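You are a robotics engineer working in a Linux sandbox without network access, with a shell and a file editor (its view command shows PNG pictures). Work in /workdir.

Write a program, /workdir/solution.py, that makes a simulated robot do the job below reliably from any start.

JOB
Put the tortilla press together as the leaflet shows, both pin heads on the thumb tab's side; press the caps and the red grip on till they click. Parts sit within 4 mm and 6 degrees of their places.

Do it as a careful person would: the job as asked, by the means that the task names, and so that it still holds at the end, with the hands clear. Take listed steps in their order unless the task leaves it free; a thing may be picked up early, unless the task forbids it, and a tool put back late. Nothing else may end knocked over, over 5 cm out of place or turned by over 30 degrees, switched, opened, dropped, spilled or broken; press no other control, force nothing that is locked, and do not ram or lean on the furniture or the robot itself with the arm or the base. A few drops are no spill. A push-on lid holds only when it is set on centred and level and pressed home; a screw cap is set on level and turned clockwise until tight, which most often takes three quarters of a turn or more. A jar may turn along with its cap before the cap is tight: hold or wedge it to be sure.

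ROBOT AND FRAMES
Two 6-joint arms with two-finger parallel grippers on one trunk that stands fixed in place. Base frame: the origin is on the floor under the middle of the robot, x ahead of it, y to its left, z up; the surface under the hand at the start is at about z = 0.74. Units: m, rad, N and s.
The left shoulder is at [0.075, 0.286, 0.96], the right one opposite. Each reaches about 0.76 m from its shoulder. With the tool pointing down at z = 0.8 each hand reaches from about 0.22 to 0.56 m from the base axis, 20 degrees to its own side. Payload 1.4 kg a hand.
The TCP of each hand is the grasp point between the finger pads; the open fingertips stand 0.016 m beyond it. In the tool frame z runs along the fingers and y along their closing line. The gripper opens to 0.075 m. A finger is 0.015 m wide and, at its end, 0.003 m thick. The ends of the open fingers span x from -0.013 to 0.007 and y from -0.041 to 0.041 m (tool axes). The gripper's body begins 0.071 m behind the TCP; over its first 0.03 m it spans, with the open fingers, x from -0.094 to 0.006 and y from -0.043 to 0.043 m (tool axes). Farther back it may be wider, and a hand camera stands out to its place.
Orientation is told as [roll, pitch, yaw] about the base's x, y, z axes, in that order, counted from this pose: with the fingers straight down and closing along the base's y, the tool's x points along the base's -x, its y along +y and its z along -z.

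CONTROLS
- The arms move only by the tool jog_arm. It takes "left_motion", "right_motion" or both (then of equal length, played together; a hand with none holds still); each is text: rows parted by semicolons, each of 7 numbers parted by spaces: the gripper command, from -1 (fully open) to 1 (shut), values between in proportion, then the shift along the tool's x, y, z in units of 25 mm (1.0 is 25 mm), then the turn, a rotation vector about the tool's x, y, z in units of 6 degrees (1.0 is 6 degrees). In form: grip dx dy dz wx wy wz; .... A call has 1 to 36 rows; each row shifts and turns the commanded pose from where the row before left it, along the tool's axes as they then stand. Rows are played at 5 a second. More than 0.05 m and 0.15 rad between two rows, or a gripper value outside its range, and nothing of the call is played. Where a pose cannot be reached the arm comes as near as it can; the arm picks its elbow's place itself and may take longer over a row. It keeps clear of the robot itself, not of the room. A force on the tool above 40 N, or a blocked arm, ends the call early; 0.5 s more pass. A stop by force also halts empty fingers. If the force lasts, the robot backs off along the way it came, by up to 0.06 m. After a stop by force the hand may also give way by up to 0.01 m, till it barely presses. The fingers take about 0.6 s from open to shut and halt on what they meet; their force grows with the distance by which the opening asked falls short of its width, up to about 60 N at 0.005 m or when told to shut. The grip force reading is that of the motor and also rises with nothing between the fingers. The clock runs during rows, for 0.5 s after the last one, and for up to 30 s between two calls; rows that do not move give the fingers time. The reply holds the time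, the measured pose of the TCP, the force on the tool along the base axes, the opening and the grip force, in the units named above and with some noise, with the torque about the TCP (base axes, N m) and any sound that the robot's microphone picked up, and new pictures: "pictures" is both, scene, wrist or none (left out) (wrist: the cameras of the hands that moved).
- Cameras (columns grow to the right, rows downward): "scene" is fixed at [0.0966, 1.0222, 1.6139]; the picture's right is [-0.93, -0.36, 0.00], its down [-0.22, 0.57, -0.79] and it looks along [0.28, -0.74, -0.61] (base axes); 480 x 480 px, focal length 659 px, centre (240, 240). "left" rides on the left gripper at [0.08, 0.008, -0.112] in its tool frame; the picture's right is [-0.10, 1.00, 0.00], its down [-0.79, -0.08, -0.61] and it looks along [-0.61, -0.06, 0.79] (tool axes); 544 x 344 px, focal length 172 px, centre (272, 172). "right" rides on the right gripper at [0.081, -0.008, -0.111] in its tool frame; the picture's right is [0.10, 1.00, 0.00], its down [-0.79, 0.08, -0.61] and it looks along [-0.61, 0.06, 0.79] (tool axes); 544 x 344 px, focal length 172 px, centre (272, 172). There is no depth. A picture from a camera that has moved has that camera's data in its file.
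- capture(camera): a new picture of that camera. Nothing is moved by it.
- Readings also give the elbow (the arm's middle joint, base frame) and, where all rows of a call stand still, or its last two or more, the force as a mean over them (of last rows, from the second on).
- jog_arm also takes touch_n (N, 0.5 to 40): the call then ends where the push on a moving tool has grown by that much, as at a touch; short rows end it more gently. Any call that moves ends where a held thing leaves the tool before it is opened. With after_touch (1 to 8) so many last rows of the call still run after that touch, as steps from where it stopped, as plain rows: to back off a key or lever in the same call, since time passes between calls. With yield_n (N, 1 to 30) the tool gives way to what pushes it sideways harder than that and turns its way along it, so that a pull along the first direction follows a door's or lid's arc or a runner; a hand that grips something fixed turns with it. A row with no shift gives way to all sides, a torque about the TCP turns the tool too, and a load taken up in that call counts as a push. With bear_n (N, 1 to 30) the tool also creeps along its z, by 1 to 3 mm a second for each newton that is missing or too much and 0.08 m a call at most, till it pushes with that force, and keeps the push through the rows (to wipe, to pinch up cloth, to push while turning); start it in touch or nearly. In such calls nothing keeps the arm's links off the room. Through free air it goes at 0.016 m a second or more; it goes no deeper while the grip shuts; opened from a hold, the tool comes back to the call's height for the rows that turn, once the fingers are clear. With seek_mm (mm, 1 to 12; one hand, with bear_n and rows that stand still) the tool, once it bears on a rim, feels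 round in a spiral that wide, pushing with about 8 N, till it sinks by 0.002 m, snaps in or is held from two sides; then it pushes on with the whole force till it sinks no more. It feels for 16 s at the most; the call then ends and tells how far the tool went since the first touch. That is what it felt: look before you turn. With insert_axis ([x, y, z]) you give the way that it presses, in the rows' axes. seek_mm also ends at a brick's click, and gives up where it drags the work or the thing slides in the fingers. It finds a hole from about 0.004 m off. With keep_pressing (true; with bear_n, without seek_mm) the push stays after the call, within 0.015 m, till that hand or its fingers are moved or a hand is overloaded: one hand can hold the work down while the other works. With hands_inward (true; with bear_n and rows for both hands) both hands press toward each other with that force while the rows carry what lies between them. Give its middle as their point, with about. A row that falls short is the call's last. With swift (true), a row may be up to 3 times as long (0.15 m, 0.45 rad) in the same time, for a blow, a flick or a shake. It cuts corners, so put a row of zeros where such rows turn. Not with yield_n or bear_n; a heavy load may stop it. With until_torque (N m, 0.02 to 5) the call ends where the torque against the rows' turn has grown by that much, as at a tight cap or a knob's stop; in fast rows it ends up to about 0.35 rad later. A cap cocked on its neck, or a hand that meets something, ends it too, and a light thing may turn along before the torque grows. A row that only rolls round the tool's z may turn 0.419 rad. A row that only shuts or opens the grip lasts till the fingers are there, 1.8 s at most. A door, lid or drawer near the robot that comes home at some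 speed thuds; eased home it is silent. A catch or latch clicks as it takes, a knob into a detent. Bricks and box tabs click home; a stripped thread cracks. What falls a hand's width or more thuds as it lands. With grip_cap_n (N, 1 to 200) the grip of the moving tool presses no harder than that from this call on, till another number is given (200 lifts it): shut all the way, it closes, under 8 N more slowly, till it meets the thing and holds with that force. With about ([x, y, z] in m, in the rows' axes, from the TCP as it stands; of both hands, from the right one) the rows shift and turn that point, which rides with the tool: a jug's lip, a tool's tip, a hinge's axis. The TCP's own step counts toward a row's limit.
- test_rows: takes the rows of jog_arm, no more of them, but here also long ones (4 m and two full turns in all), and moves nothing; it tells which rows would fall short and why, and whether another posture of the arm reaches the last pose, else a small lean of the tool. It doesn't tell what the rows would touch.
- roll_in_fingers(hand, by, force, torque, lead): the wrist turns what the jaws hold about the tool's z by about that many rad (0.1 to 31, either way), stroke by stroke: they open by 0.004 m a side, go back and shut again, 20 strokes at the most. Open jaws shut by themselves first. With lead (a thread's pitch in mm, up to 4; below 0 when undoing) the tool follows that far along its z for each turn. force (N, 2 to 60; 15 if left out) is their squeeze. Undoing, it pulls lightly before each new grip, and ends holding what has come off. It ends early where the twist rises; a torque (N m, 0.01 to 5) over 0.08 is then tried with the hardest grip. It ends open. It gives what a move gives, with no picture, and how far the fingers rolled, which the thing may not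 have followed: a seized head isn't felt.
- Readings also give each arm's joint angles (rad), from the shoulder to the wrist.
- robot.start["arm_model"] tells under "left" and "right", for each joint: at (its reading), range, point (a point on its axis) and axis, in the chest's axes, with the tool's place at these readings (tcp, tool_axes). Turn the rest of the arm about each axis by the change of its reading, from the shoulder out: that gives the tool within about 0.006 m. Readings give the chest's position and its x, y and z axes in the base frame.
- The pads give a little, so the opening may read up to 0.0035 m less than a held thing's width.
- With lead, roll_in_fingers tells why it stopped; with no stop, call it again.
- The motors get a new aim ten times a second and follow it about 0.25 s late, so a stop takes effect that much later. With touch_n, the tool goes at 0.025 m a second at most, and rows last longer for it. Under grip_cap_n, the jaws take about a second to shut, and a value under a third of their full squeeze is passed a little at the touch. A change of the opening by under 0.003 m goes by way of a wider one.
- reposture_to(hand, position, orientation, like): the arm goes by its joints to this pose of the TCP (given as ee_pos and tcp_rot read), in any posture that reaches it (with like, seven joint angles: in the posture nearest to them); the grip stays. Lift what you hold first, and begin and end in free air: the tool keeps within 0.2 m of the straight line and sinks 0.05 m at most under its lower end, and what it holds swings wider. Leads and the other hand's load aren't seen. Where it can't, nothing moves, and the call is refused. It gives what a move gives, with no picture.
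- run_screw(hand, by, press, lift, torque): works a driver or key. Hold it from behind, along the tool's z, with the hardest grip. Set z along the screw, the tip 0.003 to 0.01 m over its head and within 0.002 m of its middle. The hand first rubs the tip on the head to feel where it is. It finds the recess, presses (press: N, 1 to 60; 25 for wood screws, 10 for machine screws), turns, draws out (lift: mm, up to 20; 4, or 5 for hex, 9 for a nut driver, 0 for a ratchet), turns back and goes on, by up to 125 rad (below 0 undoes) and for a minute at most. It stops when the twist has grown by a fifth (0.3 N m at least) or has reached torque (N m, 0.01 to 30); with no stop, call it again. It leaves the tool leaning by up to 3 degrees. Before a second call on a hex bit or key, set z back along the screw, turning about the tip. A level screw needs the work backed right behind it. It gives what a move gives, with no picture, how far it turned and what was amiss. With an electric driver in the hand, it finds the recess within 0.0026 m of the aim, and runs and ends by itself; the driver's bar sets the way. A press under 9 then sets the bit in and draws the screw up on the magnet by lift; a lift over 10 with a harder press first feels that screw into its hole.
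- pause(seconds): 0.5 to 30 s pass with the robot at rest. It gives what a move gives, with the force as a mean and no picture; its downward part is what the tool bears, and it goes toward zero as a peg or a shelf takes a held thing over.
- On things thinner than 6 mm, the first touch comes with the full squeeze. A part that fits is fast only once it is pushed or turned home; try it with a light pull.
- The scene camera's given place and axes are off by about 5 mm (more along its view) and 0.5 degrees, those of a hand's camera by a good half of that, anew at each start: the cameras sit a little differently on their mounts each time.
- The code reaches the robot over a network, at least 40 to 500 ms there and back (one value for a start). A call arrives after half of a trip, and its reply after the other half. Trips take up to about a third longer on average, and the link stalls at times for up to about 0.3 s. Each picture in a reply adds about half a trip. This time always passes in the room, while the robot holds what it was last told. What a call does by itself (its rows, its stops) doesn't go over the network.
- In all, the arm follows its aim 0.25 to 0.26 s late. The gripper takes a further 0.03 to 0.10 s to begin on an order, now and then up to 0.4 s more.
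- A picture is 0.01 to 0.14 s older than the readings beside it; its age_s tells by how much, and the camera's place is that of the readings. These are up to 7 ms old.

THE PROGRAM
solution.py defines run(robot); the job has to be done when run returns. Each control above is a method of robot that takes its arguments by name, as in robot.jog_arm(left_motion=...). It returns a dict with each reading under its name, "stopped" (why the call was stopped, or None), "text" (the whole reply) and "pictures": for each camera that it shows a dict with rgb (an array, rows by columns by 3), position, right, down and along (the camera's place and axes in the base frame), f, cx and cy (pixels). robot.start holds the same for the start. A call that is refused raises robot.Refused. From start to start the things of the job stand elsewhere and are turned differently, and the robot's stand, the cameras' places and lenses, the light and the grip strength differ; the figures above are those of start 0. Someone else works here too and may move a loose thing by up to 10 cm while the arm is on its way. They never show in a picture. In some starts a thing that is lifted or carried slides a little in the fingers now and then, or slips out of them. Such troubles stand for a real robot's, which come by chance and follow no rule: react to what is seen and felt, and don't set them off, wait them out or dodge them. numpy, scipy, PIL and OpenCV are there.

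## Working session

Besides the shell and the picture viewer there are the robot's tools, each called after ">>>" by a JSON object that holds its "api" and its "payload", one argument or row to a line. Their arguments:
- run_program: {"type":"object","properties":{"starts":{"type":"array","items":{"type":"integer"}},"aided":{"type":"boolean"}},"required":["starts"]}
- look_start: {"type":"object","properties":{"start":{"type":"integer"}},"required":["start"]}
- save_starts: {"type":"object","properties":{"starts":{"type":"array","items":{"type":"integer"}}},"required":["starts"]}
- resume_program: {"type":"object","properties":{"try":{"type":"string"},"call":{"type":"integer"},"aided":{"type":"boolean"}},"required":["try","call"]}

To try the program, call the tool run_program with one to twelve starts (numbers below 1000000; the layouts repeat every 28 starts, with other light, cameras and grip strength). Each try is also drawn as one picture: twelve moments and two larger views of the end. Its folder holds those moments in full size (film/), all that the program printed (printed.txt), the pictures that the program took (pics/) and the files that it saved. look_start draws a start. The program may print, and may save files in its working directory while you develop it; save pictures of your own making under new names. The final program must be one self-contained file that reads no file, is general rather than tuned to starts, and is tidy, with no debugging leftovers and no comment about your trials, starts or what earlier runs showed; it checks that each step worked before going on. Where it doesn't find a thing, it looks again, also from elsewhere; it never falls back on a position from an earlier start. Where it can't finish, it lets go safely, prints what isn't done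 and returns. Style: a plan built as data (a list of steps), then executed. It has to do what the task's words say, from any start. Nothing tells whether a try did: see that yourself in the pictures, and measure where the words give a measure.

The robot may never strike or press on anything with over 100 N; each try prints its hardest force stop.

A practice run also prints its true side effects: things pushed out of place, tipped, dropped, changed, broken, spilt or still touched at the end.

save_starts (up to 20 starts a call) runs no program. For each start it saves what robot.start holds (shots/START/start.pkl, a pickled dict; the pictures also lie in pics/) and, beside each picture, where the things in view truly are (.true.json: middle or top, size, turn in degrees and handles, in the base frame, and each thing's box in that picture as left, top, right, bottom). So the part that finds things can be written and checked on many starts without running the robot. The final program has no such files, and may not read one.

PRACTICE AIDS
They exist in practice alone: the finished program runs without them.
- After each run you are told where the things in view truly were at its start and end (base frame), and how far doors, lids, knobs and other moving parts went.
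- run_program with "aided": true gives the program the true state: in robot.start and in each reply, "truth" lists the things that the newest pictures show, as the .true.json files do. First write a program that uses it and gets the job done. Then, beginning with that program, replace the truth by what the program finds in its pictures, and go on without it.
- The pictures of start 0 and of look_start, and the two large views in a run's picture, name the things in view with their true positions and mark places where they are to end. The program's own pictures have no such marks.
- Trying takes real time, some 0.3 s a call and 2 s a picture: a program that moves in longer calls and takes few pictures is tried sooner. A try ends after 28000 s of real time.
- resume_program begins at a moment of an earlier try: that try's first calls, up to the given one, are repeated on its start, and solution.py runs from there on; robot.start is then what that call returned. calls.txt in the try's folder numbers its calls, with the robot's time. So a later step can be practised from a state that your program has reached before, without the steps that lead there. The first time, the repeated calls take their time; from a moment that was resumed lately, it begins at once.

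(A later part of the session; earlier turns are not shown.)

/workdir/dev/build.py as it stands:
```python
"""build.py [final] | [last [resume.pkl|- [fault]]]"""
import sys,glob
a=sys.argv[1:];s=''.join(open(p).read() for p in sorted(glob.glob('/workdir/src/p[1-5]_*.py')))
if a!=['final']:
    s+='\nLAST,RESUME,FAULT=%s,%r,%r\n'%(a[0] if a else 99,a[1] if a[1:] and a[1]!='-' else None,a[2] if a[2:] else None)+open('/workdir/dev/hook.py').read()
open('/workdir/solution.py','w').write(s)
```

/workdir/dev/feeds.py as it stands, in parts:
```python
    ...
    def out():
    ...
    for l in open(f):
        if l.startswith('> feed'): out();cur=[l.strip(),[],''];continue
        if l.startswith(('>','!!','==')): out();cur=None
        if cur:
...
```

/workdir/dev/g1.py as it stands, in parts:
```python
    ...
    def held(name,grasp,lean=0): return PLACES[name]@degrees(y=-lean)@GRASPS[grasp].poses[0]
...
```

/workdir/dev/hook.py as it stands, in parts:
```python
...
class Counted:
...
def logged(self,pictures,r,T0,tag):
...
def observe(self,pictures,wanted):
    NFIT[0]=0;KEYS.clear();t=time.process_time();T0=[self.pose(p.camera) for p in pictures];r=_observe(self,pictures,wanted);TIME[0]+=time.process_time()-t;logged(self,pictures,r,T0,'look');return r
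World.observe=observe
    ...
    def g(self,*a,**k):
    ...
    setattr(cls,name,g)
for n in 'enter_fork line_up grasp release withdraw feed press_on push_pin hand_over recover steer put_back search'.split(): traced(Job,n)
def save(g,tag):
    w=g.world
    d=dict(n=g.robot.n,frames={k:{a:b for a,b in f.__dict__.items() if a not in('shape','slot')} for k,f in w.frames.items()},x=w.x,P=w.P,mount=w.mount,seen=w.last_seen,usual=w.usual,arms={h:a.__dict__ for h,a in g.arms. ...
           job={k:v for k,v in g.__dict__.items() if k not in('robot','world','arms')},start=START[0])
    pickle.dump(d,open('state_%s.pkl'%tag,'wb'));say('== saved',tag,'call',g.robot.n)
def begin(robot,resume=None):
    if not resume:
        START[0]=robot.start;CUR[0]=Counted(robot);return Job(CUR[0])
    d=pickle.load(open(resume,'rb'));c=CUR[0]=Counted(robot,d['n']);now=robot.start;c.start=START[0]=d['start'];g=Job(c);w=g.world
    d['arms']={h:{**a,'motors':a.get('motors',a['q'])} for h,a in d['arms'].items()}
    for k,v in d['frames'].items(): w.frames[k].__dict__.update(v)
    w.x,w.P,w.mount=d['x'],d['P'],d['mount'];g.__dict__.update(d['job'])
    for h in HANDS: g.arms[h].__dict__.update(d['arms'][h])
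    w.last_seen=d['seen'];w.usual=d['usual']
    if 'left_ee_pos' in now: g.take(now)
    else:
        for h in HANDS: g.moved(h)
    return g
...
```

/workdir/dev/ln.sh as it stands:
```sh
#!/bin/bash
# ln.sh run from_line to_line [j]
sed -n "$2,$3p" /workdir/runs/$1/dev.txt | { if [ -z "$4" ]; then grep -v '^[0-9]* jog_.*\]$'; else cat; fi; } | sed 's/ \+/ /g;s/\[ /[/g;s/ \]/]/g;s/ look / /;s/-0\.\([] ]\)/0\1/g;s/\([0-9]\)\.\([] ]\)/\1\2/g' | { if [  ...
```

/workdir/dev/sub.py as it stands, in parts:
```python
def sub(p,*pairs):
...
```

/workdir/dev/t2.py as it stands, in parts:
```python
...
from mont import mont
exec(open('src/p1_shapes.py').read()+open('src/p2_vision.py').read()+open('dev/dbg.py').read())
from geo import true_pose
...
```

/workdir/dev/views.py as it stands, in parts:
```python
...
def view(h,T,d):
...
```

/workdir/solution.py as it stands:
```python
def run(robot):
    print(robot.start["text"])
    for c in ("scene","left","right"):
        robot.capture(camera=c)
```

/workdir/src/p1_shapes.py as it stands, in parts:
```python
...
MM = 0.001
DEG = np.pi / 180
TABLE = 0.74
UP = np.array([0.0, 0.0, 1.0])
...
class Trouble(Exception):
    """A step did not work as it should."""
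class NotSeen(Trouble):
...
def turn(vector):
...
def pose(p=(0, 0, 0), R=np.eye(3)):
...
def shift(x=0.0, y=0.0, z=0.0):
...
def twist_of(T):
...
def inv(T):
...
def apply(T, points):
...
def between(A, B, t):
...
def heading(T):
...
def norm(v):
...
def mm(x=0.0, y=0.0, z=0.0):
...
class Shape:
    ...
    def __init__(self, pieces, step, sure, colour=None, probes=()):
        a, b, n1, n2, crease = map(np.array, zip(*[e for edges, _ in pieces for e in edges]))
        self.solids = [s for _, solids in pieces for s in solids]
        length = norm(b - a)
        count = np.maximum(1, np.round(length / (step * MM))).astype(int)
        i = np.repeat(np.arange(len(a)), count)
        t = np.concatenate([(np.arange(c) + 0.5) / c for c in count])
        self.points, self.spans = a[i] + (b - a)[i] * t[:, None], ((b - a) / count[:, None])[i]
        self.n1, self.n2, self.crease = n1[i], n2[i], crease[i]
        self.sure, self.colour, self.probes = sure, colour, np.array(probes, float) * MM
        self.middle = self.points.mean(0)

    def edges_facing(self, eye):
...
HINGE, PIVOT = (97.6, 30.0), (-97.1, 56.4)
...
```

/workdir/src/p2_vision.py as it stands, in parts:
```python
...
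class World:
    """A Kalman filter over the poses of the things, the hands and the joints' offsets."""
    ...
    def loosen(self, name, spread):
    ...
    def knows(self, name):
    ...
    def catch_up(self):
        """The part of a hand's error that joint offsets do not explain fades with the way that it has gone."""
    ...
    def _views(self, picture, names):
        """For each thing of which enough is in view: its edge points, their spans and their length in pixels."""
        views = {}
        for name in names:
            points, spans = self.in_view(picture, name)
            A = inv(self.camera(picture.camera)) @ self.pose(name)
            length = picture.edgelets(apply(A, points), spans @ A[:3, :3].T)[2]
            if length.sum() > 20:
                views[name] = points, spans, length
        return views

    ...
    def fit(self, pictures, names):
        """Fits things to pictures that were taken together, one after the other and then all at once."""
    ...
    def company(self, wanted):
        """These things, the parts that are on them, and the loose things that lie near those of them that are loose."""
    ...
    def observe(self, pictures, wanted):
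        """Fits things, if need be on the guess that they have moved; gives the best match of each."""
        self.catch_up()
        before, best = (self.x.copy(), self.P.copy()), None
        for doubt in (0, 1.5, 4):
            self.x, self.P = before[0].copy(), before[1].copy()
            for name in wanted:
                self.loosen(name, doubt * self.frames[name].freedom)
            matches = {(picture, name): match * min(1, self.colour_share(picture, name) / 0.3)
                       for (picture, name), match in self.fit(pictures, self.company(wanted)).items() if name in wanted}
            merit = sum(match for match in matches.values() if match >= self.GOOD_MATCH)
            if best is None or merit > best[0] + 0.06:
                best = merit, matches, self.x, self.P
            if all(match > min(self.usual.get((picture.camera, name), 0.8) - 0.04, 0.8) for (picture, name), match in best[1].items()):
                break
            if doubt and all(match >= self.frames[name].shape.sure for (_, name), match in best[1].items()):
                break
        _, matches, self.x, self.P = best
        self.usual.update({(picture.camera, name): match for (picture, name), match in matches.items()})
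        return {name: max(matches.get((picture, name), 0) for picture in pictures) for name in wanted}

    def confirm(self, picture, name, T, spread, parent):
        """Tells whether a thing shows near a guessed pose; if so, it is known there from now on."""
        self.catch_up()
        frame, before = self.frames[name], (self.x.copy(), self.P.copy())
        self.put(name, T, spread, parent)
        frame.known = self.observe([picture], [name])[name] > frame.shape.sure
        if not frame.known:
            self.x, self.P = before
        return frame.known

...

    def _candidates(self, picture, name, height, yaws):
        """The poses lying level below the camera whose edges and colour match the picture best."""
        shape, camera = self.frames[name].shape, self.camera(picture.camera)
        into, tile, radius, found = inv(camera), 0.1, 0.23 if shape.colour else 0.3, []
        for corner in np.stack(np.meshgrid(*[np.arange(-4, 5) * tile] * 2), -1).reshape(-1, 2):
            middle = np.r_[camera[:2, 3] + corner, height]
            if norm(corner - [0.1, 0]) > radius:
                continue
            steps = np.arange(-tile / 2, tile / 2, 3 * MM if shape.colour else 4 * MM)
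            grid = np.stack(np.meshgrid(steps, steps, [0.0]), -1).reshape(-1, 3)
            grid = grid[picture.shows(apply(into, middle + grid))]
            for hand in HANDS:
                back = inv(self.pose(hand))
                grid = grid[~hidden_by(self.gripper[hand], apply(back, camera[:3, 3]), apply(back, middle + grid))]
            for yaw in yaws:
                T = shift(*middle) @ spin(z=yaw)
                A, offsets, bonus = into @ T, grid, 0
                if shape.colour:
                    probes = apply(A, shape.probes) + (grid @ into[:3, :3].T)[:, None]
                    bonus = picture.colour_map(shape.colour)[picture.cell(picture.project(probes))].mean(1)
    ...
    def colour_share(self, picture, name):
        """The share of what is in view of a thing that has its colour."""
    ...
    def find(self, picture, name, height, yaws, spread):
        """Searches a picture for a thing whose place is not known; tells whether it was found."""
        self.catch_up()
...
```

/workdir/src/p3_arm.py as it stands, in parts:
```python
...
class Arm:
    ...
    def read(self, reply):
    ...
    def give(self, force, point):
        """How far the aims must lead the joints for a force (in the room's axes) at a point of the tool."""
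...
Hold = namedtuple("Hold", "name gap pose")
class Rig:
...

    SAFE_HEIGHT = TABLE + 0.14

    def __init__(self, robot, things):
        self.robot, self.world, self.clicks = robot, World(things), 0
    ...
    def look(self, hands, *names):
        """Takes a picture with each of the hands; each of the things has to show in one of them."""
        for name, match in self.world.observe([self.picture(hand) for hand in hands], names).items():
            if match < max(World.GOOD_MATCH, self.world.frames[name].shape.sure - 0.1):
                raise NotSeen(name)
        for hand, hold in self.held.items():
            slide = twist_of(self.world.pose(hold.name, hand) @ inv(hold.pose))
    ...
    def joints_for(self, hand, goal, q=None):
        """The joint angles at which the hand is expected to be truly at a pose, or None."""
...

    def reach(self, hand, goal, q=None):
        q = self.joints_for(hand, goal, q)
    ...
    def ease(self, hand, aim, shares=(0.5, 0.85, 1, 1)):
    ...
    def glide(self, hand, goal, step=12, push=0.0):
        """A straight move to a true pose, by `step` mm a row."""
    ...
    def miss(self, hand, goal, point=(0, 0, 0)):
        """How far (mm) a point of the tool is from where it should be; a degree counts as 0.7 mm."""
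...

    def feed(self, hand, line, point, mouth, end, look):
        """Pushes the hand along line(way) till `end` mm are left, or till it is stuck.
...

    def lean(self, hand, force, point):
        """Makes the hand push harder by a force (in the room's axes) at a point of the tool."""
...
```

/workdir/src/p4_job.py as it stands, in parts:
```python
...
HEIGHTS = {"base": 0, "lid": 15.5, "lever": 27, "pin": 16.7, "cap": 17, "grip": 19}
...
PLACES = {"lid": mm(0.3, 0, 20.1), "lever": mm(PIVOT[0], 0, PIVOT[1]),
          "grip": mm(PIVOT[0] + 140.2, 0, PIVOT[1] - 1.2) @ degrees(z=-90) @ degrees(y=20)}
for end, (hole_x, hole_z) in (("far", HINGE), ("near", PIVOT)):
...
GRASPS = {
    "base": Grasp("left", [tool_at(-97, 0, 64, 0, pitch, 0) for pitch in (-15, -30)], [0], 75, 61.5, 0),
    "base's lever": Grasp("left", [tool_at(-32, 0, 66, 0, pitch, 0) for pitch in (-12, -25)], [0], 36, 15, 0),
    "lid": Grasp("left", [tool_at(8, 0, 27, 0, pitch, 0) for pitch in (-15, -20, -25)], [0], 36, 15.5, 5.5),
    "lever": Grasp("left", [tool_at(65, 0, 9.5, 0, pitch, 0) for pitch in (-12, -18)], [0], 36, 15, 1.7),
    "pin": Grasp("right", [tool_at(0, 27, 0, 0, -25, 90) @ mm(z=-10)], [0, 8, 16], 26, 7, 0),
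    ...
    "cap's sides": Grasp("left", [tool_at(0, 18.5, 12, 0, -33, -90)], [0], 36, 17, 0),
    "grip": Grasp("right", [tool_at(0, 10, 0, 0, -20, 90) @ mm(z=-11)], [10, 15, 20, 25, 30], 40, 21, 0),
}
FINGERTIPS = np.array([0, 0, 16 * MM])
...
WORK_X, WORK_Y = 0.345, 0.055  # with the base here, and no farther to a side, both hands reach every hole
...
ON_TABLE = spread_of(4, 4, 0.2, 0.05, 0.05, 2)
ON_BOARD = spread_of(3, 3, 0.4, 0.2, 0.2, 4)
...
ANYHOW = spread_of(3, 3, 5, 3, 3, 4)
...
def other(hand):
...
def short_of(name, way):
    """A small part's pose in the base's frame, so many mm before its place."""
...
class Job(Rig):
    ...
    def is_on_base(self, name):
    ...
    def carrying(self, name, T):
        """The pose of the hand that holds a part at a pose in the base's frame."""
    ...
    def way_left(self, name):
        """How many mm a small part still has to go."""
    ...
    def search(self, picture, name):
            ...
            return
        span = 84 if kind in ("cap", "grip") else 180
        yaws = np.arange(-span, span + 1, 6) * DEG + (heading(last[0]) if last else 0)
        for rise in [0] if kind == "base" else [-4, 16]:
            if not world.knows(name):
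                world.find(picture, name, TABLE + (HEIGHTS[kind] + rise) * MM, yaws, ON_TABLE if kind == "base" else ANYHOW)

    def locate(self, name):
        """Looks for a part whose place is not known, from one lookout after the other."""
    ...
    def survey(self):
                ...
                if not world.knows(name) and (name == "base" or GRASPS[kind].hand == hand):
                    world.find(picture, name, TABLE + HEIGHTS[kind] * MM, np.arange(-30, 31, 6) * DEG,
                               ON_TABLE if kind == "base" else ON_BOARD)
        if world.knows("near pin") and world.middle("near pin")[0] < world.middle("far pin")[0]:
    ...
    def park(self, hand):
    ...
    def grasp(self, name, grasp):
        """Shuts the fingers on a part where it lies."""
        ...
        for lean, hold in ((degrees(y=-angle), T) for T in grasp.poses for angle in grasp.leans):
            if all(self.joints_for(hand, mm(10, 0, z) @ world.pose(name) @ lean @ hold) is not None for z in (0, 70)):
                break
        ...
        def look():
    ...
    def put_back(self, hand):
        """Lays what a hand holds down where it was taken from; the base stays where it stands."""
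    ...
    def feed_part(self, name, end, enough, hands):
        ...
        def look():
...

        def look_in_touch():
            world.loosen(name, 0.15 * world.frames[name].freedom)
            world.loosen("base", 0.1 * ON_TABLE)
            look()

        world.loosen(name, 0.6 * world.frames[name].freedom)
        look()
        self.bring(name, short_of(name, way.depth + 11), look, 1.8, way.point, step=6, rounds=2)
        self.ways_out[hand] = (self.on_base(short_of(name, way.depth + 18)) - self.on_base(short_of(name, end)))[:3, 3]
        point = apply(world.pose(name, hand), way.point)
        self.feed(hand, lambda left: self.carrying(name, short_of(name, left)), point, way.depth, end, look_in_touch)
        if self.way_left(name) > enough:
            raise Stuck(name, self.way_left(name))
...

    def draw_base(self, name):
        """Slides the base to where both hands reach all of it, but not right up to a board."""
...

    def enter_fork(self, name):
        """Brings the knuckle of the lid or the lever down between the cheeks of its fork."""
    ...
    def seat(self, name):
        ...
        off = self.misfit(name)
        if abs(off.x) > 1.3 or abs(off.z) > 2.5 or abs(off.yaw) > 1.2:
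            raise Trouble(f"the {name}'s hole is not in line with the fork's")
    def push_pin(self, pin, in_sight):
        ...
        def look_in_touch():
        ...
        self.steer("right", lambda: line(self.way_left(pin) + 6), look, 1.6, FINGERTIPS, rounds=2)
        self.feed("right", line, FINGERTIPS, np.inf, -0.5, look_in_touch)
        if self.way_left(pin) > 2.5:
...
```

```bash
cd /workdir
cat > /tmp/e.py <<'EOF'
exec(open('dev/sub.py').read())
sub('src/p1_shapes.py',
('''        self.middle = self.points.mean(0)
''','''        self.middle, self.length = self.points.mean(0), np.ptp(self.points, axis=0).max()
'''))
sub('src/p2_vision.py',
('''            if length.sum() > 20:''','''            if length.sum() > 16:'''),
('''        """Fits things, if need be on the guess that they have moved; gives the best match of each."""
        self.catch_up()
        before, best = (self.x.copy(), self.P.copy()), None
        for doubt in (0, 1.5, 4):
''','''        """Fits things, if need be on the guess that they have moved; gives those that should show but do not."""
        self.catch_up()
        before, best = (self.x.copy(), self.P.copy()), None
        expected = {name for picture in pictures for name, view in self._views(picture, wanted).items() if view[2].sum() > 30}
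        for doubt, order in ((0, 1), (1.5, -1), (4, 1)):
'''),
('''            matches = {(picture, name): match * min(1, self.colour_share(picture, name) / 0.3)
                       for (picture, name), match in self.fit(pictures, self.company(wanted)).items() if name in wanted}
            merit = sum(match for match in matches.values() if match >= self.GOOD_MATCH)
            if best is None or merit > best[0] + 0.06:
                best = merit, matches, self.x, self.P
''','''            fitted = {(picture, name): match * min(1, self.colour_share(picture, name) / 0.3)
                      for (picture, name), match in self.fit(pictures[::order], self.company(wanted)).items()}
            matches = {key: match for key, match in fitted.items() if key[1] in wanted}
            merit = sum(match for match in matches.values() if match >= self.GOOD_MATCH)
            if best is None or merit > best[0] + 0.06:
                best = merit, matches, fitted, self.x, self.P
'''),
('''        _, matches, self.x, self.P = best
        self.usual.update({(picture.camera, name): match for (picture, name), match in matches.items()})
        return {name: max(matches.get((picture, name), 0) for picture in pictures) for name in wanted}
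''','''        _, matches, fitted, self.x, self.P = best
        self.usual.update({(picture.camera, name): match for (picture, name), match in matches.items()})
        shown = {name for (_, name), match in fitted.items() if match > max(self.GOOD_MATCH, self.frames[name].shape.sure - 0.1)}
        shown |= {self.frames[name].parent for name in shown if not self.frames[name].shape.colour}
        return [name for name in wanted if name in expected - shown]
'''),
('''        frame.known = self.observe([picture], [name])[name] > frame.shape.sure
''','''        self.usual.pop((picture.camera, name), None)
        self.observe([picture], [name])
        frame.known = self.usual.get((picture.camera, name), 0) > frame.shape.sure
'''),
('''    def _candidates(self, picture, name, height, yaws):''','''    def _candidates(self, picture, name, height, yaws):'''),
('''            for yaw in yaws:
''','''            for yaw in np.arange(*yaws, min(8 * DEG, 0.01 / shape.length)):
'''),
('''        """Searches a picture for a thing whose place is not known; tells whether it was found."""''',
'''        """Searches a picture for a thing that lies at this height, turned between two yaws; tells whether it was found."""'''),
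)
sub('src/p3_arm.py',
('''    SAFE_HEIGHT = TABLE + 0.14
''','''    SAFE_HEIGHT = TABLE + 0.14
    BEAM = np.array([0.163, 0.855])  # x and z of the front top edge of the beam that carries the shoulders
'''),
('''        """Takes a picture with each of the hands; each of the things has to show in one of them."""
        for name, match in self.world.observe([self.picture(hand) for hand in hands], names).items():
            if match < max(World.GOOD_MATCH, self.world.frames[name].shape.sure - 0.1):
                raise NotSeen(name)
''','''        """Takes a picture with each of the hands; each of the things has to show in one of them, unless it is hidden."""
        missing = self.world.observe([self.picture(hand) for hand in hands], names)
        if missing:
            raise NotSeen(missing[0])
'''),
('''    def reach(self, hand, goal, q=None):''','''    def can_stand(self, hand, goal):
        """Whether the hand reaches a pose with its camera well clear of the robot's beam."""
        camera = (goal @ self.world.mount[hand])[[0, 2], 3]
        return norm((camera - self.BEAM).clip(0)) > 36 * MM and self.joints_for(hand, goal) is not None

    def reach(self, hand, goal, q=None):'''),
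)
s=open('/workdir/src/p3_arm.py').read()
a=s.index('    def feed(self');b=s.index('    def lean(self')
s=s[:a]+'''    def way_on(self, hand, line, point):
        """How many mm a point of the tool is from the end of line(way)."""
        a, b = apply(line(0), point), apply(line(1), point)
        return (apply(self.world.pose(hand), point) - a) @ (b - a) / MM ** 2

    def shove(self, hand, goal, force, point, bias=0.0):
        """Aims at a pose near by, past the joints' friction and with a force to spare."""
        arm = self.arms[hand]
        q = self.reach(hand, goal, arm.q)
        arm.lead = ((q - arm.q) / 0.002).clip(-1, 1)
        self.ease(hand, q + arm.lead * arm.PLAY + bias + arm.give(force, point), (0.3, 0.6, 0.85, 1, 1))

    def enter(self, hand, line, point, mouth, look):
        """Steers the hand along line(way) past a bore's mouth, which is met where `mouth` mm are left.

        On a rim it stops steering and pushes, so that the chamfer can lead. If that fails, it draws back
        and tries a spot beside it.
        """
        arm, axis = self.arms[hand], (line(0) - line(1))[:3, 3] / MM
        for spot in range(5):
            aside = shift(*turn(axis * 2.4 * (spot - 1)) @ UP * 0.8 * np.sqrt(spot) * MM)
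            bias, stalls = np.zeros(6), 0
            if spot:
                self.glide(hand, aside @ line(mouth + 7), step=3)
                look()
            for k in range(24):
                way = self.way_on(hand, line, point)
                if way < mouth - 4:
                    return
                on_rim = way < mouth + 2.5
                if stalls > 6:
                    break
                if on_rim and stalls > 2:
                    bias = 0.6 * bias
                elif k:
                    bias = (bias + 0.6 * (self.reach(hand, aside @ line(way), arm.q) - arm.q)).clip(-arm.PLAY, arm.PLAY)
                self.shove(hand, aside @ line(way - 2.5), 0.55 * stalls * axis, point, bias)
                if k % 2:
                    look()
                if way - self.way_on(hand, line, point) < 0.6:
                    stalls += 1
                elif not on_rim:
                    stalls = 0

    def feed(self, hand, line, point, end, look):
        """Pushes the hand along line(way) till `end` mm are left, harder and with a wiggle where it sticks."""
        axis, force, stalls = (line(0) - line(1))[:3, 3] / MM, 0.0, 0
        for k in range(60):
            way = self.way_on(hand, line, point)
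            if way < end + 0.5 or stalls > (10 if way > end + 2.5 else 1):
                break
            step = min(8, way - end + 0.5)
            self.shove(hand, line(way - step), force * (axis + 0.5 * (stalls > 1) * turn(axis * 2.4 * stalls) @ UP), point)
            if k % 2 or force > 3:
                look()
            if way - self.way_on(hand, line, point) < 0.25 * step:
                stalls, force = stalls + 1, min(force + 1.2, 7)
            else:
                stalls, force = 0, 0.7 * force
        look()

'''+s[b:]
open('/workdir/src/p3_arm.py','w').write(s)
sub('src/p4_job.py',
('''"grip": mm(PIVOT[0] + 140.2, 0, PIVOT[1] - 1.2)''','''"grip": mm(PIVOT[0] + 140.2, 0, PIVOT[1] - 0.4)'''),
('''for pitch in (-15, -30)], [0], 75, 61.5, 0),''','''for pitch in (-8, -14, -22, -30)], [0], 75, 61.5, 0),'''),
('''@ mm(z=-11)], [10, 15, 20, 25, 30], 40, 21, 0),''','''@ mm(z=-12)], [10, 15, 20, 25, 30], 38, 21, 0),'''),
('''        span = 84 if kind in ("cap", "grip") else 180
        yaws = np.arange(-span, span + 1, 6) * DEG + (heading(last[0]) if last else 0)
        for rise in [0] if kind == "base" else [-4, 16]:
            if not world.knows(name):
                world.find(picture, name, TABLE + (HEIGHTS[kind] + rise) * MM, yaws, ON_TABLE if kind == "base" else ANYHOW)
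''','''        yaws = np.array([-1, 1]) * (84 if kind in ("cap", "grip") else 180) * DEG + (heading(last[0]) if last else 0)
        guesses = [(0, ON_TABLE)] if kind == "base" else [(0, ON_BOARD)] * (not last) + [(-4, ANYHOW), (16, ANYHOW)]
        for rise, spread in guesses:
            if not world.knows(name):
                world.find(picture, name, TABLE + (HEIGHTS[kind] + rise) * MM, yaws, spread)
'''),
('''np.arange(-30, 31, 6) * DEG,
                               ON_TABLE if kind == "base" else ON_BOARD)''','''(-30 * DEG, 30 * DEG),
                               ON_TABLE if kind == "base" else ON_BOARD)'''),
('''            if all(self.joints_for(hand, mm(10, 0, z) @ world.pose(name) @ lean @ hold) is not None for z in (0, 70)):''',
'''            if all(self.can_stand(hand, mm(10, 0, z) @ world.pose(name) @ lean @ hold) for z in (0, 70)):'''),
('''        def look_in_touch():
            world.loosen(name, 0.15 * world.frames[name].freedom)
            world.loosen("base", 0.1 * ON_TABLE)
            look()

''','''        def look_in_touch():
            world.loosen(name, 0.15 * world.frames[name].freedom)
            world.loosen("base", 0.1 * ON_TABLE)
            look()

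        def line(left):
            return self.carrying(name, short_of(name, left))

'''),
('''        self.feed(hand, lambda left: self.carrying(name, short_of(name, left)), point, way.depth, end, look_in_touch)
''','''        self.enter(hand, line, point, way.depth, look_in_touch)
        if self.way_left(name) < way.depth - 3:
            self.feed(hand, line, point, end, look_in_touch)
'''),
('''        self.feed("right", line, FINGERTIPS, np.inf, -0.5, look_in_touch)''','''        self.feed("right", line, FINGERTIPS, -0.5, look_in_touch)'''),
('''abs(off.x) > 1.3 or''','''abs(off.x) > 1.8 or'''),
)
s=open('/workdir/src/p4_job.py').read()
a=s.index('    def draw_base(self');b=s.index('    def enter_fork(self')
s=s[:a]+'''    def drag(self, name, goal):
        """Slides the base towards a goal with the hand on its side, as far as that hand may go."""
        world, start = self.world, self.world.pose(name)
        hand = "left" if start[1, 3] > 0 else "right"
        if hand in self.held:
            self.put_back(hand)
        self.park(other(hand))
        self.grasp(name, GRASPS["base's lever" if self.is_on_base("near pin") else name]._replace(hand=hand))
        self.look([hand], name)
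        ends = [between(start, goal, share) @ inv(world.pose(name, hand)) for share in np.arange(1, 0, -0.1)]
        end = next((T for T in ends if self.can_stand(hand, T)), ends[-1])
        for _ in range(4):
            self.glide(hand, end, step=10, push=10)
            if self.miss(hand, end, world.pose(name, hand)[:3, 3]) < 10:
                break
        self.put_back(hand)
        self.look([hand], name)

    def draw_base(self, name):
        """Brings the base to where both hands reach all of it, but not right up to a board."""
        self.locate(name)
        y = self.world.pose(name)[1, 3]
        goal = shift(WORK_X, np.clip(np.clip(0, y - 0.04, y + 0.04), -WORK_Y, WORK_Y), TABLE)
        for _ in range(4):
            if norm(twist_of(inv(goal) @ self.world.pose(name)) * [1, 0.3, 0, 0, 0, 0.15]) < 0.032:
                return
            self.drag(name, goal)
        raise Trouble("the base has not come along")

'''+s[b:]
open('/workdir/src/p4_job.py','w').write(s)
sub('dev/hook.py',
("logged(self,pictures,r,T0,'look');return r","logged(self,pictures,{n:0 for n in wanted},T0,'look');return r"),
("job={k:v for k,v in g.__dict__.items() if k not in('robot','world','arms')}","job={k:v if k!='held' else {h:tuple(x) for h,x in v.items()} for k,v in g.__dict__.items() if k not in('robot','world','arms')}"),
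("g.__dict__.update(d['job'])","g.__dict__.update(d['job']);g.held={h:Hold(*x) for h,x in g.held.items()}"),
("withdraw feed press_on","withdraw enter feed drag press_on"),
)
sub('dev/feeds.py',("""        if l.startswith('> feed'): out();cur=[l.strip(),[],''];continue
""","""        if l.startswith('> enter ') or l.startswith('> feed') and not cur and '-0.5' not in l: out();cur=[l.strip(),[],''];continue
        if l.startswith('> feed') and cur: cur[1].append('|');continue
"""))
EOF
python3 /tmp/e.py && python3 dev/build.py && python3 dev/lint.py; ls dev; sed -n 1,40p dev/t_find*.py 2>/dev/null | head -60
```

```text
1703 lines; longest 135
__pycache__
an3.py
an5.py
an5b.py
an5c.py
ba.py
ba0.pkl
ba1.pkl
ba2.py
bl.py
bl2.py
build.py
clear.py
dbg.py
e1.py
e10.py
e11.py
e12.py
e13.py
e2.py
e3.py
e4.py
e5.py
e6.py
e7.py
e8.py
e9.py
err.py
ex.py
ex1.py
ex2.py
ex3.py
ex_arm.py
feeds.py
fing.pkl
fing.py
fing2.py
g1.py
geo.py
hook.py
lag.py
lib0.py
lint.py
ln.sh
log.sh
mont.py
obs.py
obs2.py
obs3.py
obs4.py
off.py
r1.py
r2.py
r3.py
r4.py
sub.py
t1.py
t2.py
t3.py
t4.py
tl.sh
viewlist.py
views.py
vis.py
```

```bash
cd /workdir && python3 dev/build.py 2
```

```text
(no output)
```

>>> {"api": "run_program", "payload": {
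  "starts": [124,125,126,127,128,130,131,132,133,134,136,11]
}}

```text
start 124: the program ran to its end; ended at 57 s after 35 calls; force stops 0; side effects: none; picture: runs/036_start124/film.png
truly, at the start (base frame, m): press base middle [0.522, -0.031, 0.775], turned -103.0 degrees; press lid middle [0.536, 0.276, 0.769], turned -91.0 degrees; press lever middle [0.525, 0.154, 0.767], turned -91.0 degrees; brass pin middle [0.45, -0.259, 0.757], turned -180.0 degrees; brass pin middle [0.505, -0.259, 0.757], turned -180.0 degrees; lever grip middle [0.612, -0.255, 0.759], turned -180.0 degrees; pin cap middle [0.559, -0.212, 0.757], turned 180.0 degrees; pin cap middle [0.559, -0.272, 0.757], turned 180.0 degrees; pin board middle [0.525, -0.255, 0.746], turned -90.0 degrees; lid board middle [0.526, 0.239, 0.748], turned -91.0 degrees
truly, at the end (base frame, m): press base middle [0.36, 0.0, 0.775], turned -92.0 degrees; press lid middle [0.536, 0.276, 0.769], turned -91.0 degrees; press lever middle [0.525, 0.154, 0.767], turned -91.0 degrees; brass pin middle [0.45, -0.259, 0.757], turned -180.0 degrees; brass pin middle [0.505, -0.259, 0.757], turned -180.0 degrees; lever grip middle [0.612, -0.255, 0.759], turned -180.0 degrees; pin cap middle [0.559, -0.212, 0.757], turned 180.0 degrees; pin cap middle [0.559, -0.272, 0.757], turned 180.0 degrees; lid board middle [0.526, 0.239, 0.748], turned -91.0 degrees; pin board middle [0.525, -0.255, 0.746], turned -90.0 degrees
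0:7/55s 1:28/84s The press is put together.

start 125: the program ran to its end; ended at 60 s after 31 calls; force stops 0; side effects: none; picture: runs/036_start125/film.png
truly, at the start (base frame, m): press base middle [0.547, 0.084, 0.775], turned -88.0 degrees; press lid middle [0.537, 0.382, 0.769], turned -87.0 degrees; press lever middle [0.533, 0.259, 0.767], turned -87.0 degrees; brass pin middle [0.45, -0.159, 0.757], turned -180.0 degrees; brass pin middle [0.505, -0.159, 0.757], turned -180.0 degrees; lever grip middle [0.612, -0.155, 0.759], turned -180.0 degrees; pin cap middle [0.559, -0.112, 0.757], turned 180.0 degrees; pin cap middle [0.559, -0.172, 0.757], turned 180.0 degrees; pin board middle [0.525, -0.155, 0.746], turned -90.0 degrees; lid board middle [0.53, 0.344, 0.748], turned -87.0 degrees
truly, at the end (base frame, m): press base middle [0.349, 0.042, 0.775], turned -89.0 degrees; press lid middle [0.537, 0.382, 0.769], turned -87.0 degrees; press lever middle [0.533, 0.259, 0.767], turned -87.0 degrees; brass pin middle [0.45, -0.159, 0.757], turned -180.0 degrees; brass pin middle [0.505, -0.159, 0.757], turned -180.0 degrees; lever grip middle [0.612, -0.155, 0.759], turned -180.0 degrees; pin cap middle [0.559, -0.112, 0.757], turned 180.0 degrees; pin cap middle [0.559, -0.172, 0.757], turned 180.0 degrees; pin board middle [0.525, -0.155, 0.746], turned -90.0 degrees; lid board middle [0.53, 0.344, 0.748], turned -87.0 degrees
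0:7/57s 1:24/90s The press is put together.

start 126: the program ran to its end; ended at 53 s after 29 calls; force stops 0; side effects: none; picture: runs/036_start126/film.png
truly, at the start (base frame, m): press base middle [0.517, 0.016, 0.775], turned -92.0 degrees; press lid middle [0.55, 0.316, 0.769], turned -91.0 degrees; press lever middle [0.537, 0.194, 0.767], turned -91.0 degrees; brass pin middle [0.45, -0.209, 0.757], turned -180.0 degrees; brass pin middle [0.505, -0.209, 0.757], turned -180.0 degrees; lever grip middle [0.612, -0.205, 0.759], turned -180.0 degrees; pin cap middle [0.559, -0.162, 0.757], turned 180.0 degrees; pin cap middle [0.559, -0.222, 0.757], turned 180.0 degrees; lid board middle [0.539, 0.279, 0.748], turned -91.0 degrees; pin board middle [0.525, -0.205, 0.746], turned -90.0 degrees
truly, at the end (base frame, m): press base middle [0.361, 0.007, 0.775], turned -89.0 degrees; press lid middle [0.55, 0.316, 0.769], turned -91.0 degrees; press lever middle [0.537, 0.194, 0.767], turned -91.0 degrees; brass pin middle [0.45, -0.209, 0.757], turned -180.0 degrees; brass pin middle [0.505, -0.209, 0.757], turned -180.0 degrees; lever grip middle [0.612, -0.205, 0.759], turned -180.0 degrees; pin cap middle [0.559, -0.162, 0.757], turned 180.0 degrees; pin cap middle [0.559, -0.222, 0.757], turned 180.0 degrees; pin board middle [0.525, -0.205, 0.746], turned -90.0 degrees; lid board middle [0.539, 0.279, 0.748], turned -91.0 degrees
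0:7/55s 1:22/81s The press is put together.

start 127: the program ran to its end; ended at 53 s after 29 calls; force stops 0; side effects: none; picture: runs/036_start127/film.png
truly, at the start (base frame, m): press base middle [0.51, 0.039, 0.775], turned -82.0 degrees; press lid middle [0.551, 0.321, 0.769], turned -92.0 degrees; press lever middle [0.537, 0.199, 0.767], turned -92.0 degrees; brass pin middle [0.45, -0.209, 0.757], turned -180.0 degrees; brass pin middle [0.505, -0.209, 0.757], turned -180.0 degrees; lever grip middle [0.612, -0.205, 0.759], turned -180.0 degrees; pin cap middle [0.559, -0.162, 0.757], turned 180.0 degrees; pin cap middle [0.559, -0.222, 0.757], turned 180.0 degrees; lid board middle [0.54, 0.284, 0.748], turned -92.0 degrees
truly, at the end (base frame, m): press base middle [0.365, -0.001, 0.775], turned -90.0 degrees; press lid middle [0.551, 0.321, 0.769], turned -92.0 degrees; press lever middle [0.537, 0.199, 0.767], turned -92.0 degrees; brass pin middle [0.45, -0.209, 0.757], turned -180.0 degrees; brass pin middle [0.505, -0.209, 0.757], turned -180.0 degrees; lever grip middle [0.612, -0.205, 0.759], turned -180.0 degrees; pin cap middle [0.559, -0.162, 0.757], turned 180.0 degrees; pin cap middle [0.559, -0.222, 0.757], turned 180.0 degrees; pin board middle [0.525, -0.205, 0.746], turned -90.0 degrees; lid board middle [0.54, 0.284, 0.748], turned -92.0 degrees
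0:7/59s 1:22/87s The press is put together.

start 128: the program ran to its end; ended at 60 s after 31 calls; force stops 0; side effects: none; picture: runs/036_start128/film.png
truly, at the start (base frame, m): press base middle [0.509, 0.013, 0.775], turned -105.0 degrees; press lid middle [0.539, 0.321, 0.769], turned -88.0 degrees; press lever middle [0.534, 0.199, 0.767], turned -88.0 degrees; brass pin middle [0.45, -0.209, 0.757], turned -180.0 degrees; brass pin middle [0.505, -0.209, 0.757], turned -180.0 degrees; lever grip middle [0.612, -0.205, 0.759], turned -180.0 degrees; pin cap middle [0.559, -0.162, 0.757], turned 180.0 degrees; pin cap middle [0.559, -0.222, 0.757], turned 180.0 degrees; lid board middle [0.531, 0.284, 0.748], turned -88.0 degrees; pin board middle [0.525, -0.205, 0.746], turned -90.0 degrees
truly, at the end (base frame, m): press base middle [0.365, 0.013, 0.775], turned -85.0 degrees; press lid middle [0.539, 0.321, 0.769], turned -88.0 degrees; press lever middle [0.534, 0.199, 0.767], turned -88.0 degrees; brass pin middle [0.45, -0.209, 0.757], turned -180.0 degrees; brass pin middle [0.505, -0.209, 0.757], turned -180.0 degrees; lever grip middle [0.612, -0.205, 0.759], turned -180.0 degrees; pin cap middle [0.559, -0.162, 0.757], turned 180.0 degrees; pin cap middle [0.559, -0.222, 0.757], turned 180.0 degrees; pin board middle [0.525, -0.205, 0.746], turned -90.0 degrees; lid board middle [0.531, 0.284, 0.748], turned -88.0 degrees
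0:7/58s 1:24/90s The press is put together.

start 130: the program ran to its end; ended at 54 s after 33 calls; force stops 0; side effects: none; picture: runs/036_start130/film.png
truly, at the start (base frame, m): press base middle [0.536, 0.003, 0.775], turned -74.0 degrees; press lid middle [0.522, 0.353, 0.769], turned -83.0 degrees; press lever middle [0.528, 0.231, 0.767], turned -83.0 degrees; brass pin middle [0.45, -0.209, 0.757], turned -180.0 degrees; brass pin middle [0.505, -0.209, 0.757], turned -180.0 degrees; lever grip middle [0.612, -0.205, 0.759], turned -180.0 degrees; pin cap middle [0.559, -0.162, 0.757], turned 180.0 degrees; pin cap middle [0.559, -0.222, 0.757], turned 180.0 degrees; pin board middle [0.525, -0.205, 0.746], turned -90.0 degrees; lid board middle [0.517, 0.315, 0.748], turned -83.0 degrees
truly, at the end (base frame, m): press base middle [0.356, -0.009, 0.775], turned -92.0 degrees; press lid middle [0.522, 0.353, 0.769], turned -83.0 degrees; press lever middle [0.528, 0.231, 0.767], turned -83.0 degrees; brass pin middle [0.45, -0.209, 0.757], turned -180.0 degrees; brass pin middle [0.505, -0.209, 0.757], turned -180.0 degrees; lever grip middle [0.612, -0.205, 0.759], turned -180.0 degrees; pin cap middle [0.559, -0.162, 0.757], turned 180.0 degrees; pin cap middle [0.559, -0.222, 0.757], turned 180.0 degrees; pin board middle [0.525, -0.205, 0.746], turned -90.0 degrees; lid board middle [0.517, 0.315, 0.748], turned -83.0 degrees
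0:7/59s 1:26/88s The press is put together.

start 131: the program ran to its end; ended at 50 s after 31 calls; force stops 0; side effects: none; picture: runs/036_start131/film.png
truly, at the start (base frame, m): press base middle [0.546, 0.072, 0.775], turned -91.0 degrees; press lid middle [0.535, 0.386, 0.769], turned -91.0 degrees; press lever middle [0.522, 0.264, 0.767], turned -91.0 degrees; brass pin middle [0.45, -0.159, 0.757], turned -180.0 degrees; brass pin middle [0.505, -0.159, 0.757], turned -180.0 degrees; lever grip middle [0.612, -0.155, 0.759], turned -180.0 degrees; pin cap middle [0.559, -0.112, 0.757], turned 180.0 degrees; pin cap middle [0.559, -0.172, 0.757], turned 180.0 degrees; lid board middle [0.525, 0.349, 0.748], turned -91.0 degrees; pin board middle [0.525, -0.155, 0.746], turned -90.0 degrees
truly, at the end (base frame, m): press base middle [0.362, 0.03, 0.775], turned -89.0 degrees; press lid middle [0.535, 0.386, 0.769], turned -91.0 degrees; press lever middle [0.522, 0.264, 0.767], turned -91.0 degrees; brass pin middle [0.45, -0.159, 0.757], turned -180.0 degrees; brass pin middle [0.505, -0.159, 0.757], turned -180.0 degrees; lever grip middle [0.612, -0.155, 0.759], turned -180.0 degrees; pin cap middle [0.559, -0.112, 0.757], turned 180.0 degrees; pin cap middle [0.559, -0.172, 0.757], turned 180.0 degrees; pin board middle [0.525, -0.155, 0.746], turned -90.0 degrees; lid board middle [0.525, 0.349, 0.748], turned -91.0 degrees
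0:7/54s 1:24/82s The press is put together.

start 132: the program ran to its end; ended at 54 s after 29 calls; force stops 0; side effects: none; picture: runs/036_start132/film.png
truly, at the start (base frame, m): press base middle [0.527, 0.021, 0.775], turned -99.0 degrees; press lid middle [0.553, 0.342, 0.769], turned -95.0 degrees; press lever middle [0.533, 0.221, 0.767], turned -95.0 degrees; brass pin middle [0.45, -0.209, 0.757], turned -180.0 degrees; brass pin middle [0.505, -0.209, 0.757], turned -180.0 degrees; lever grip middle [0.612, -0.205, 0.759], turned -180.0 degrees; pin cap middle [0.559, -0.162, 0.757], turned 180.0 degrees; pin cap middle [0.559, -0.222, 0.757], turned 180.0 degrees; lid board middle [0.541, 0.306, 0.748], turned -95.0 degrees; pin board middle [0.525, -0.205, 0.746], turned -90.0 degrees
truly, at the end (base frame, m): press base middle [0.363, 0.006, 0.775], turned -88.0 degrees; press lid middle [0.553, 0.342, 0.769], turned -95.0 degrees; press lever middle [0.533, 0.221, 0.767], turned -95.0 degrees; brass pin middle [0.45, -0.209, 0.757], turned -180.0 degrees; brass pin middle [0.505, -0.209, 0.757], turned -180.0 degrees; lever grip middle [0.612, -0.205, 0.759], turned -180.0 degrees; pin cap middle [0.559, -0.162, 0.757], turned 180.0 degrees; pin cap middle [0.559, -0.222, 0.757], turned 180.0 degrees; pin board middle [0.525, -0.205, 0.746], turned -90.0 degrees; lid board middle [0.541, 0.306, 0.748], turned -95.0 degrees
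0:7/43s 1:22/76s The press is put together.

start 133: the program ran to its end; ended at 52 s after 32 calls; force stops 0; side effects: none; picture: runs/036_start133/film.png
truly, at the start (base frame, m): press base middle [0.501, 0.047, 0.775], turned -78.0 degrees; press lid middle [0.526, 0.355, 0.769], turned -82.0 degrees; press lever middle [0.532, 0.233, 0.767], turned -82.0 degrees; brass pin middle [0.45, -0.209, 0.757], turned -180.0 degrees; brass pin middle [0.505, -0.209, 0.757], turned -180.0 degrees; lever grip middle [0.612, -0.205, 0.759], turned -180.0 degrees; pin cap middle [0.559, -0.162, 0.757], turned 180.0 degrees; pin cap middle [0.559, -0.222, 0.757], turned 180.0 degrees; lid board middle [0.521, 0.317, 0.748], turned -82.0 degrees; pin board middle [0.525, -0.205, 0.746], turned -90.0 degrees
truly, at the end (base frame, m): press base middle [0.358, 0.001, 0.775], turned -90.0 degrees; press lid middle [0.526, 0.355, 0.769], turned -82.0 degrees; press lever middle [0.532, 0.233, 0.767], turned -82.0 degrees; brass pin middle [0.45, -0.209, 0.757], turned -180.0 degrees; brass pin middle [0.505, -0.209, 0.757], turned -180.0 degrees; lever grip middle [0.612, -0.205, 0.759], turned -180.0 degrees; pin cap middle [0.559, -0.162, 0.757], turned 180.0 degrees; pin cap middle [0.559, -0.222, 0.757], turned 180.0 degrees; pin board middle [0.525, -0.205, 0.746], turned -90.0 degrees; lid board middle [0.521, 0.317, 0.748], turned -82.0 degrees
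0:7/41s 1:25/75s The press is put together.

start 134: the program ran to its end; ended at 56 s after 36 calls; force stops 0; side effects: none; picture: runs/036_start134/film.png
truly, at the start (base frame, m): press base middle [0.537, -0.044, 0.775], turned -90.0 degrees; press lid middle [0.548, 0.23, 0.769], turned -91.0 degrees; press lever middle [0.536, 0.108, 0.767], turned -91.0 degrees; brass pin middle [0.45, -0.309, 0.757], turned -180.0 degrees; brass pin middle [0.505, -0.309, 0.757], turned -180.0 degrees; lever grip middle [0.612, -0.305, 0.759], turned -180.0 degrees; pin cap middle [0.559, -0.262, 0.757], turned 180.0 degrees; pin cap middle [0.559, -0.322, 0.757], turned 180.0 degrees; lid board middle [0.538, 0.193, 0.748], turned -91.0 degrees
truly, at the end (base frame, m): press base middle [0.344, -0.006, 0.775], turned -87.0 degrees; press lid middle [0.548, 0.23, 0.769], turned -91.0 degrees; press lever middle [0.536, 0.108, 0.767], turned -91.0 degrees; brass pin middle [0.45, -0.309, 0.757], turned -180.0 degrees; brass pin middle [0.505, -0.309, 0.757], turned -180.0 degrees; lever grip middle [0.612, -0.305, 0.759], turned -180.0 degrees; pin cap middle [0.559, -0.262, 0.757], turned 180.0 degrees; pin cap middle [0.559, -0.322, 0.757], turned 180.0 degrees; lid board middle [0.538, 0.193, 0.748], turned -91.0 degrees; pin board middle [0.525, -0.305, 0.746], turned -90.0 degrees
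0:7/42s 1:29/83s The press is put together.

start 136: the program ran to its end; ended at 57 s after 27 calls; force stops 0; side effects: none; picture: runs/036_start136/film.png
truly, at the start (base frame, m): press base middle [0.496, -0.096, 0.775], turned -92.0 degrees; press lid middle [0.554, 0.224, 0.769], turned -94.0 degrees; press lever middle [0.535, 0.102, 0.767], turned -94.0 degrees; brass pin middle [0.45, -0.309, 0.757], turned -180.0 degrees; brass pin middle [0.505, -0.309, 0.757], turned -180.0 degrees; lever grip middle [0.612, -0.305, 0.759], turned -180.0 degrees; pin cap middle [0.559, -0.262, 0.757], turned 180.0 degrees; pin cap middle [0.559, -0.322, 0.757], turned 180.0 degrees; lid board middle [0.542, 0.187, 0.748], turned -94.0 degrees; pin board middle [0.525, -0.305, 0.746], turned -90.0 degrees
truly, at the end (base frame, m): press base middle [0.344, -0.059, 0.775], turned -94.0 degrees; press lid middle [0.554, 0.224, 0.769], turned -94.0 degrees; press lever middle [0.535, 0.102, 0.767], turned -94.0 degrees; brass pin middle [0.45, -0.309, 0.757], turned -180.0 degrees; brass pin middle [0.505, -0.309, 0.757], turned -180.0 degrees; lever grip middle [0.612, -0.305, 0.759], turned -180.0 degrees; pin cap middle [0.559, -0.262, 0.757], turned 180.0 degrees; pin cap middle [0.559, -0.322, 0.757], turned 180.0 degrees; lid board middle [0.542, 0.187, 0.748], turned -94.0 degrees; pin board middle [0.525, -0.305, 0.746], turned -90.0 degrees
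0:7/59s 1:20/90s The press is put together.

start 11: the program ran to its end; ended at 50 s after 29 calls; force stops 0; side effects: none; picture: runs/036_start11/film.png
truly, at the start (base frame, m): press base middle [0.535, 0.124, 0.775], turned -99.0 degrees; press lid middle [0.536, 0.43, 0.769], turned -92.0 degrees; press lever middle [0.522, 0.308, 0.767], turned -92.0 degrees; brass pin middle [0.45, -0.109, 0.757], turned -180.0 degrees; brass pin middle [0.505, -0.109, 0.757], turned -180.0 degrees; lever grip middle [0.612, -0.105, 0.759], turned -180.0 degrees; pin cap middle [0.559, -0.062, 0.757], turned 180.0 degrees; pin cap middle [0.559, -0.122, 0.757], turned 180.0 degrees; lid board middle [0.526, 0.393, 0.748], turned -92.0 degrees; pin board middle [0.525, -0.105, 0.746], turned -90.0 degrees
truly, at the end (base frame, m): press base middle [0.37, 0.061, 0.775], turned -88.0 degrees; press lid middle [0.536, 0.43, 0.769], turned -92.0 degrees; press lever middle [0.522, 0.308, 0.767], turned -92.0 degrees; brass pin middle [0.45, -0.109, 0.757], turned -180.0 degrees; brass pin middle [0.505, -0.109, 0.757], turned -180.0 degrees; lever grip middle [0.612, -0.105, 0.759], turned -180.0 degrees; pin cap middle [0.559, -0.062, 0.757], turned 180.0 degrees; pin cap middle [0.559, -0.122, 0.757], turned 180.0 degrees; pin board middle [0.525, -0.105, 0.746], turned -90.0 degrees; lid board middle [0.526, 0.393, 0.748], turned -92.0 degrees
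0:7/55s 1:22/81s The press is put together.
```

```bash
cd /workdir; grep -h "False" runs/036*/dev.txt | cut -c1-120; grep -c "find" runs/036*/dev.txt; grep -h "gap 6[0-9]" runs/036*/dev.txt | awk '{print}' | cut -c1-90 | awk -F'F' '{print $2}' | tr -d '[],' | awk '{m=sqrt($1*$1+$2*$2+$3*$3); if(m>M)M=m} END{print "max F",M}'; python3 dev/build.py
```

```text
   5 find l0.0/0.0 lever False [560.2 313.  767. ] [0.  0.  3.3] x16
   5 find l0.0/0.0 base False [588.  153.5 740. ] [  0.    0.  -14.9] x6
runs/036_start11/dev.txt:9
runs/036_start124/dev.txt:9
runs/036_start125/dev.txt:9
runs/036_start126/dev.txt:9
runs/036_start127/dev.txt:9
runs/036_start128/dev.txt:9
runs/036_start130/dev.txt:9
runs/036_start131/dev.txt:9
runs/036_start132/dev.txt:9
runs/036_start133/dev.txt:9
runs/036_start134/dev.txt:9
runs/036_start136/dev.txt:10
max F 12.4792
```

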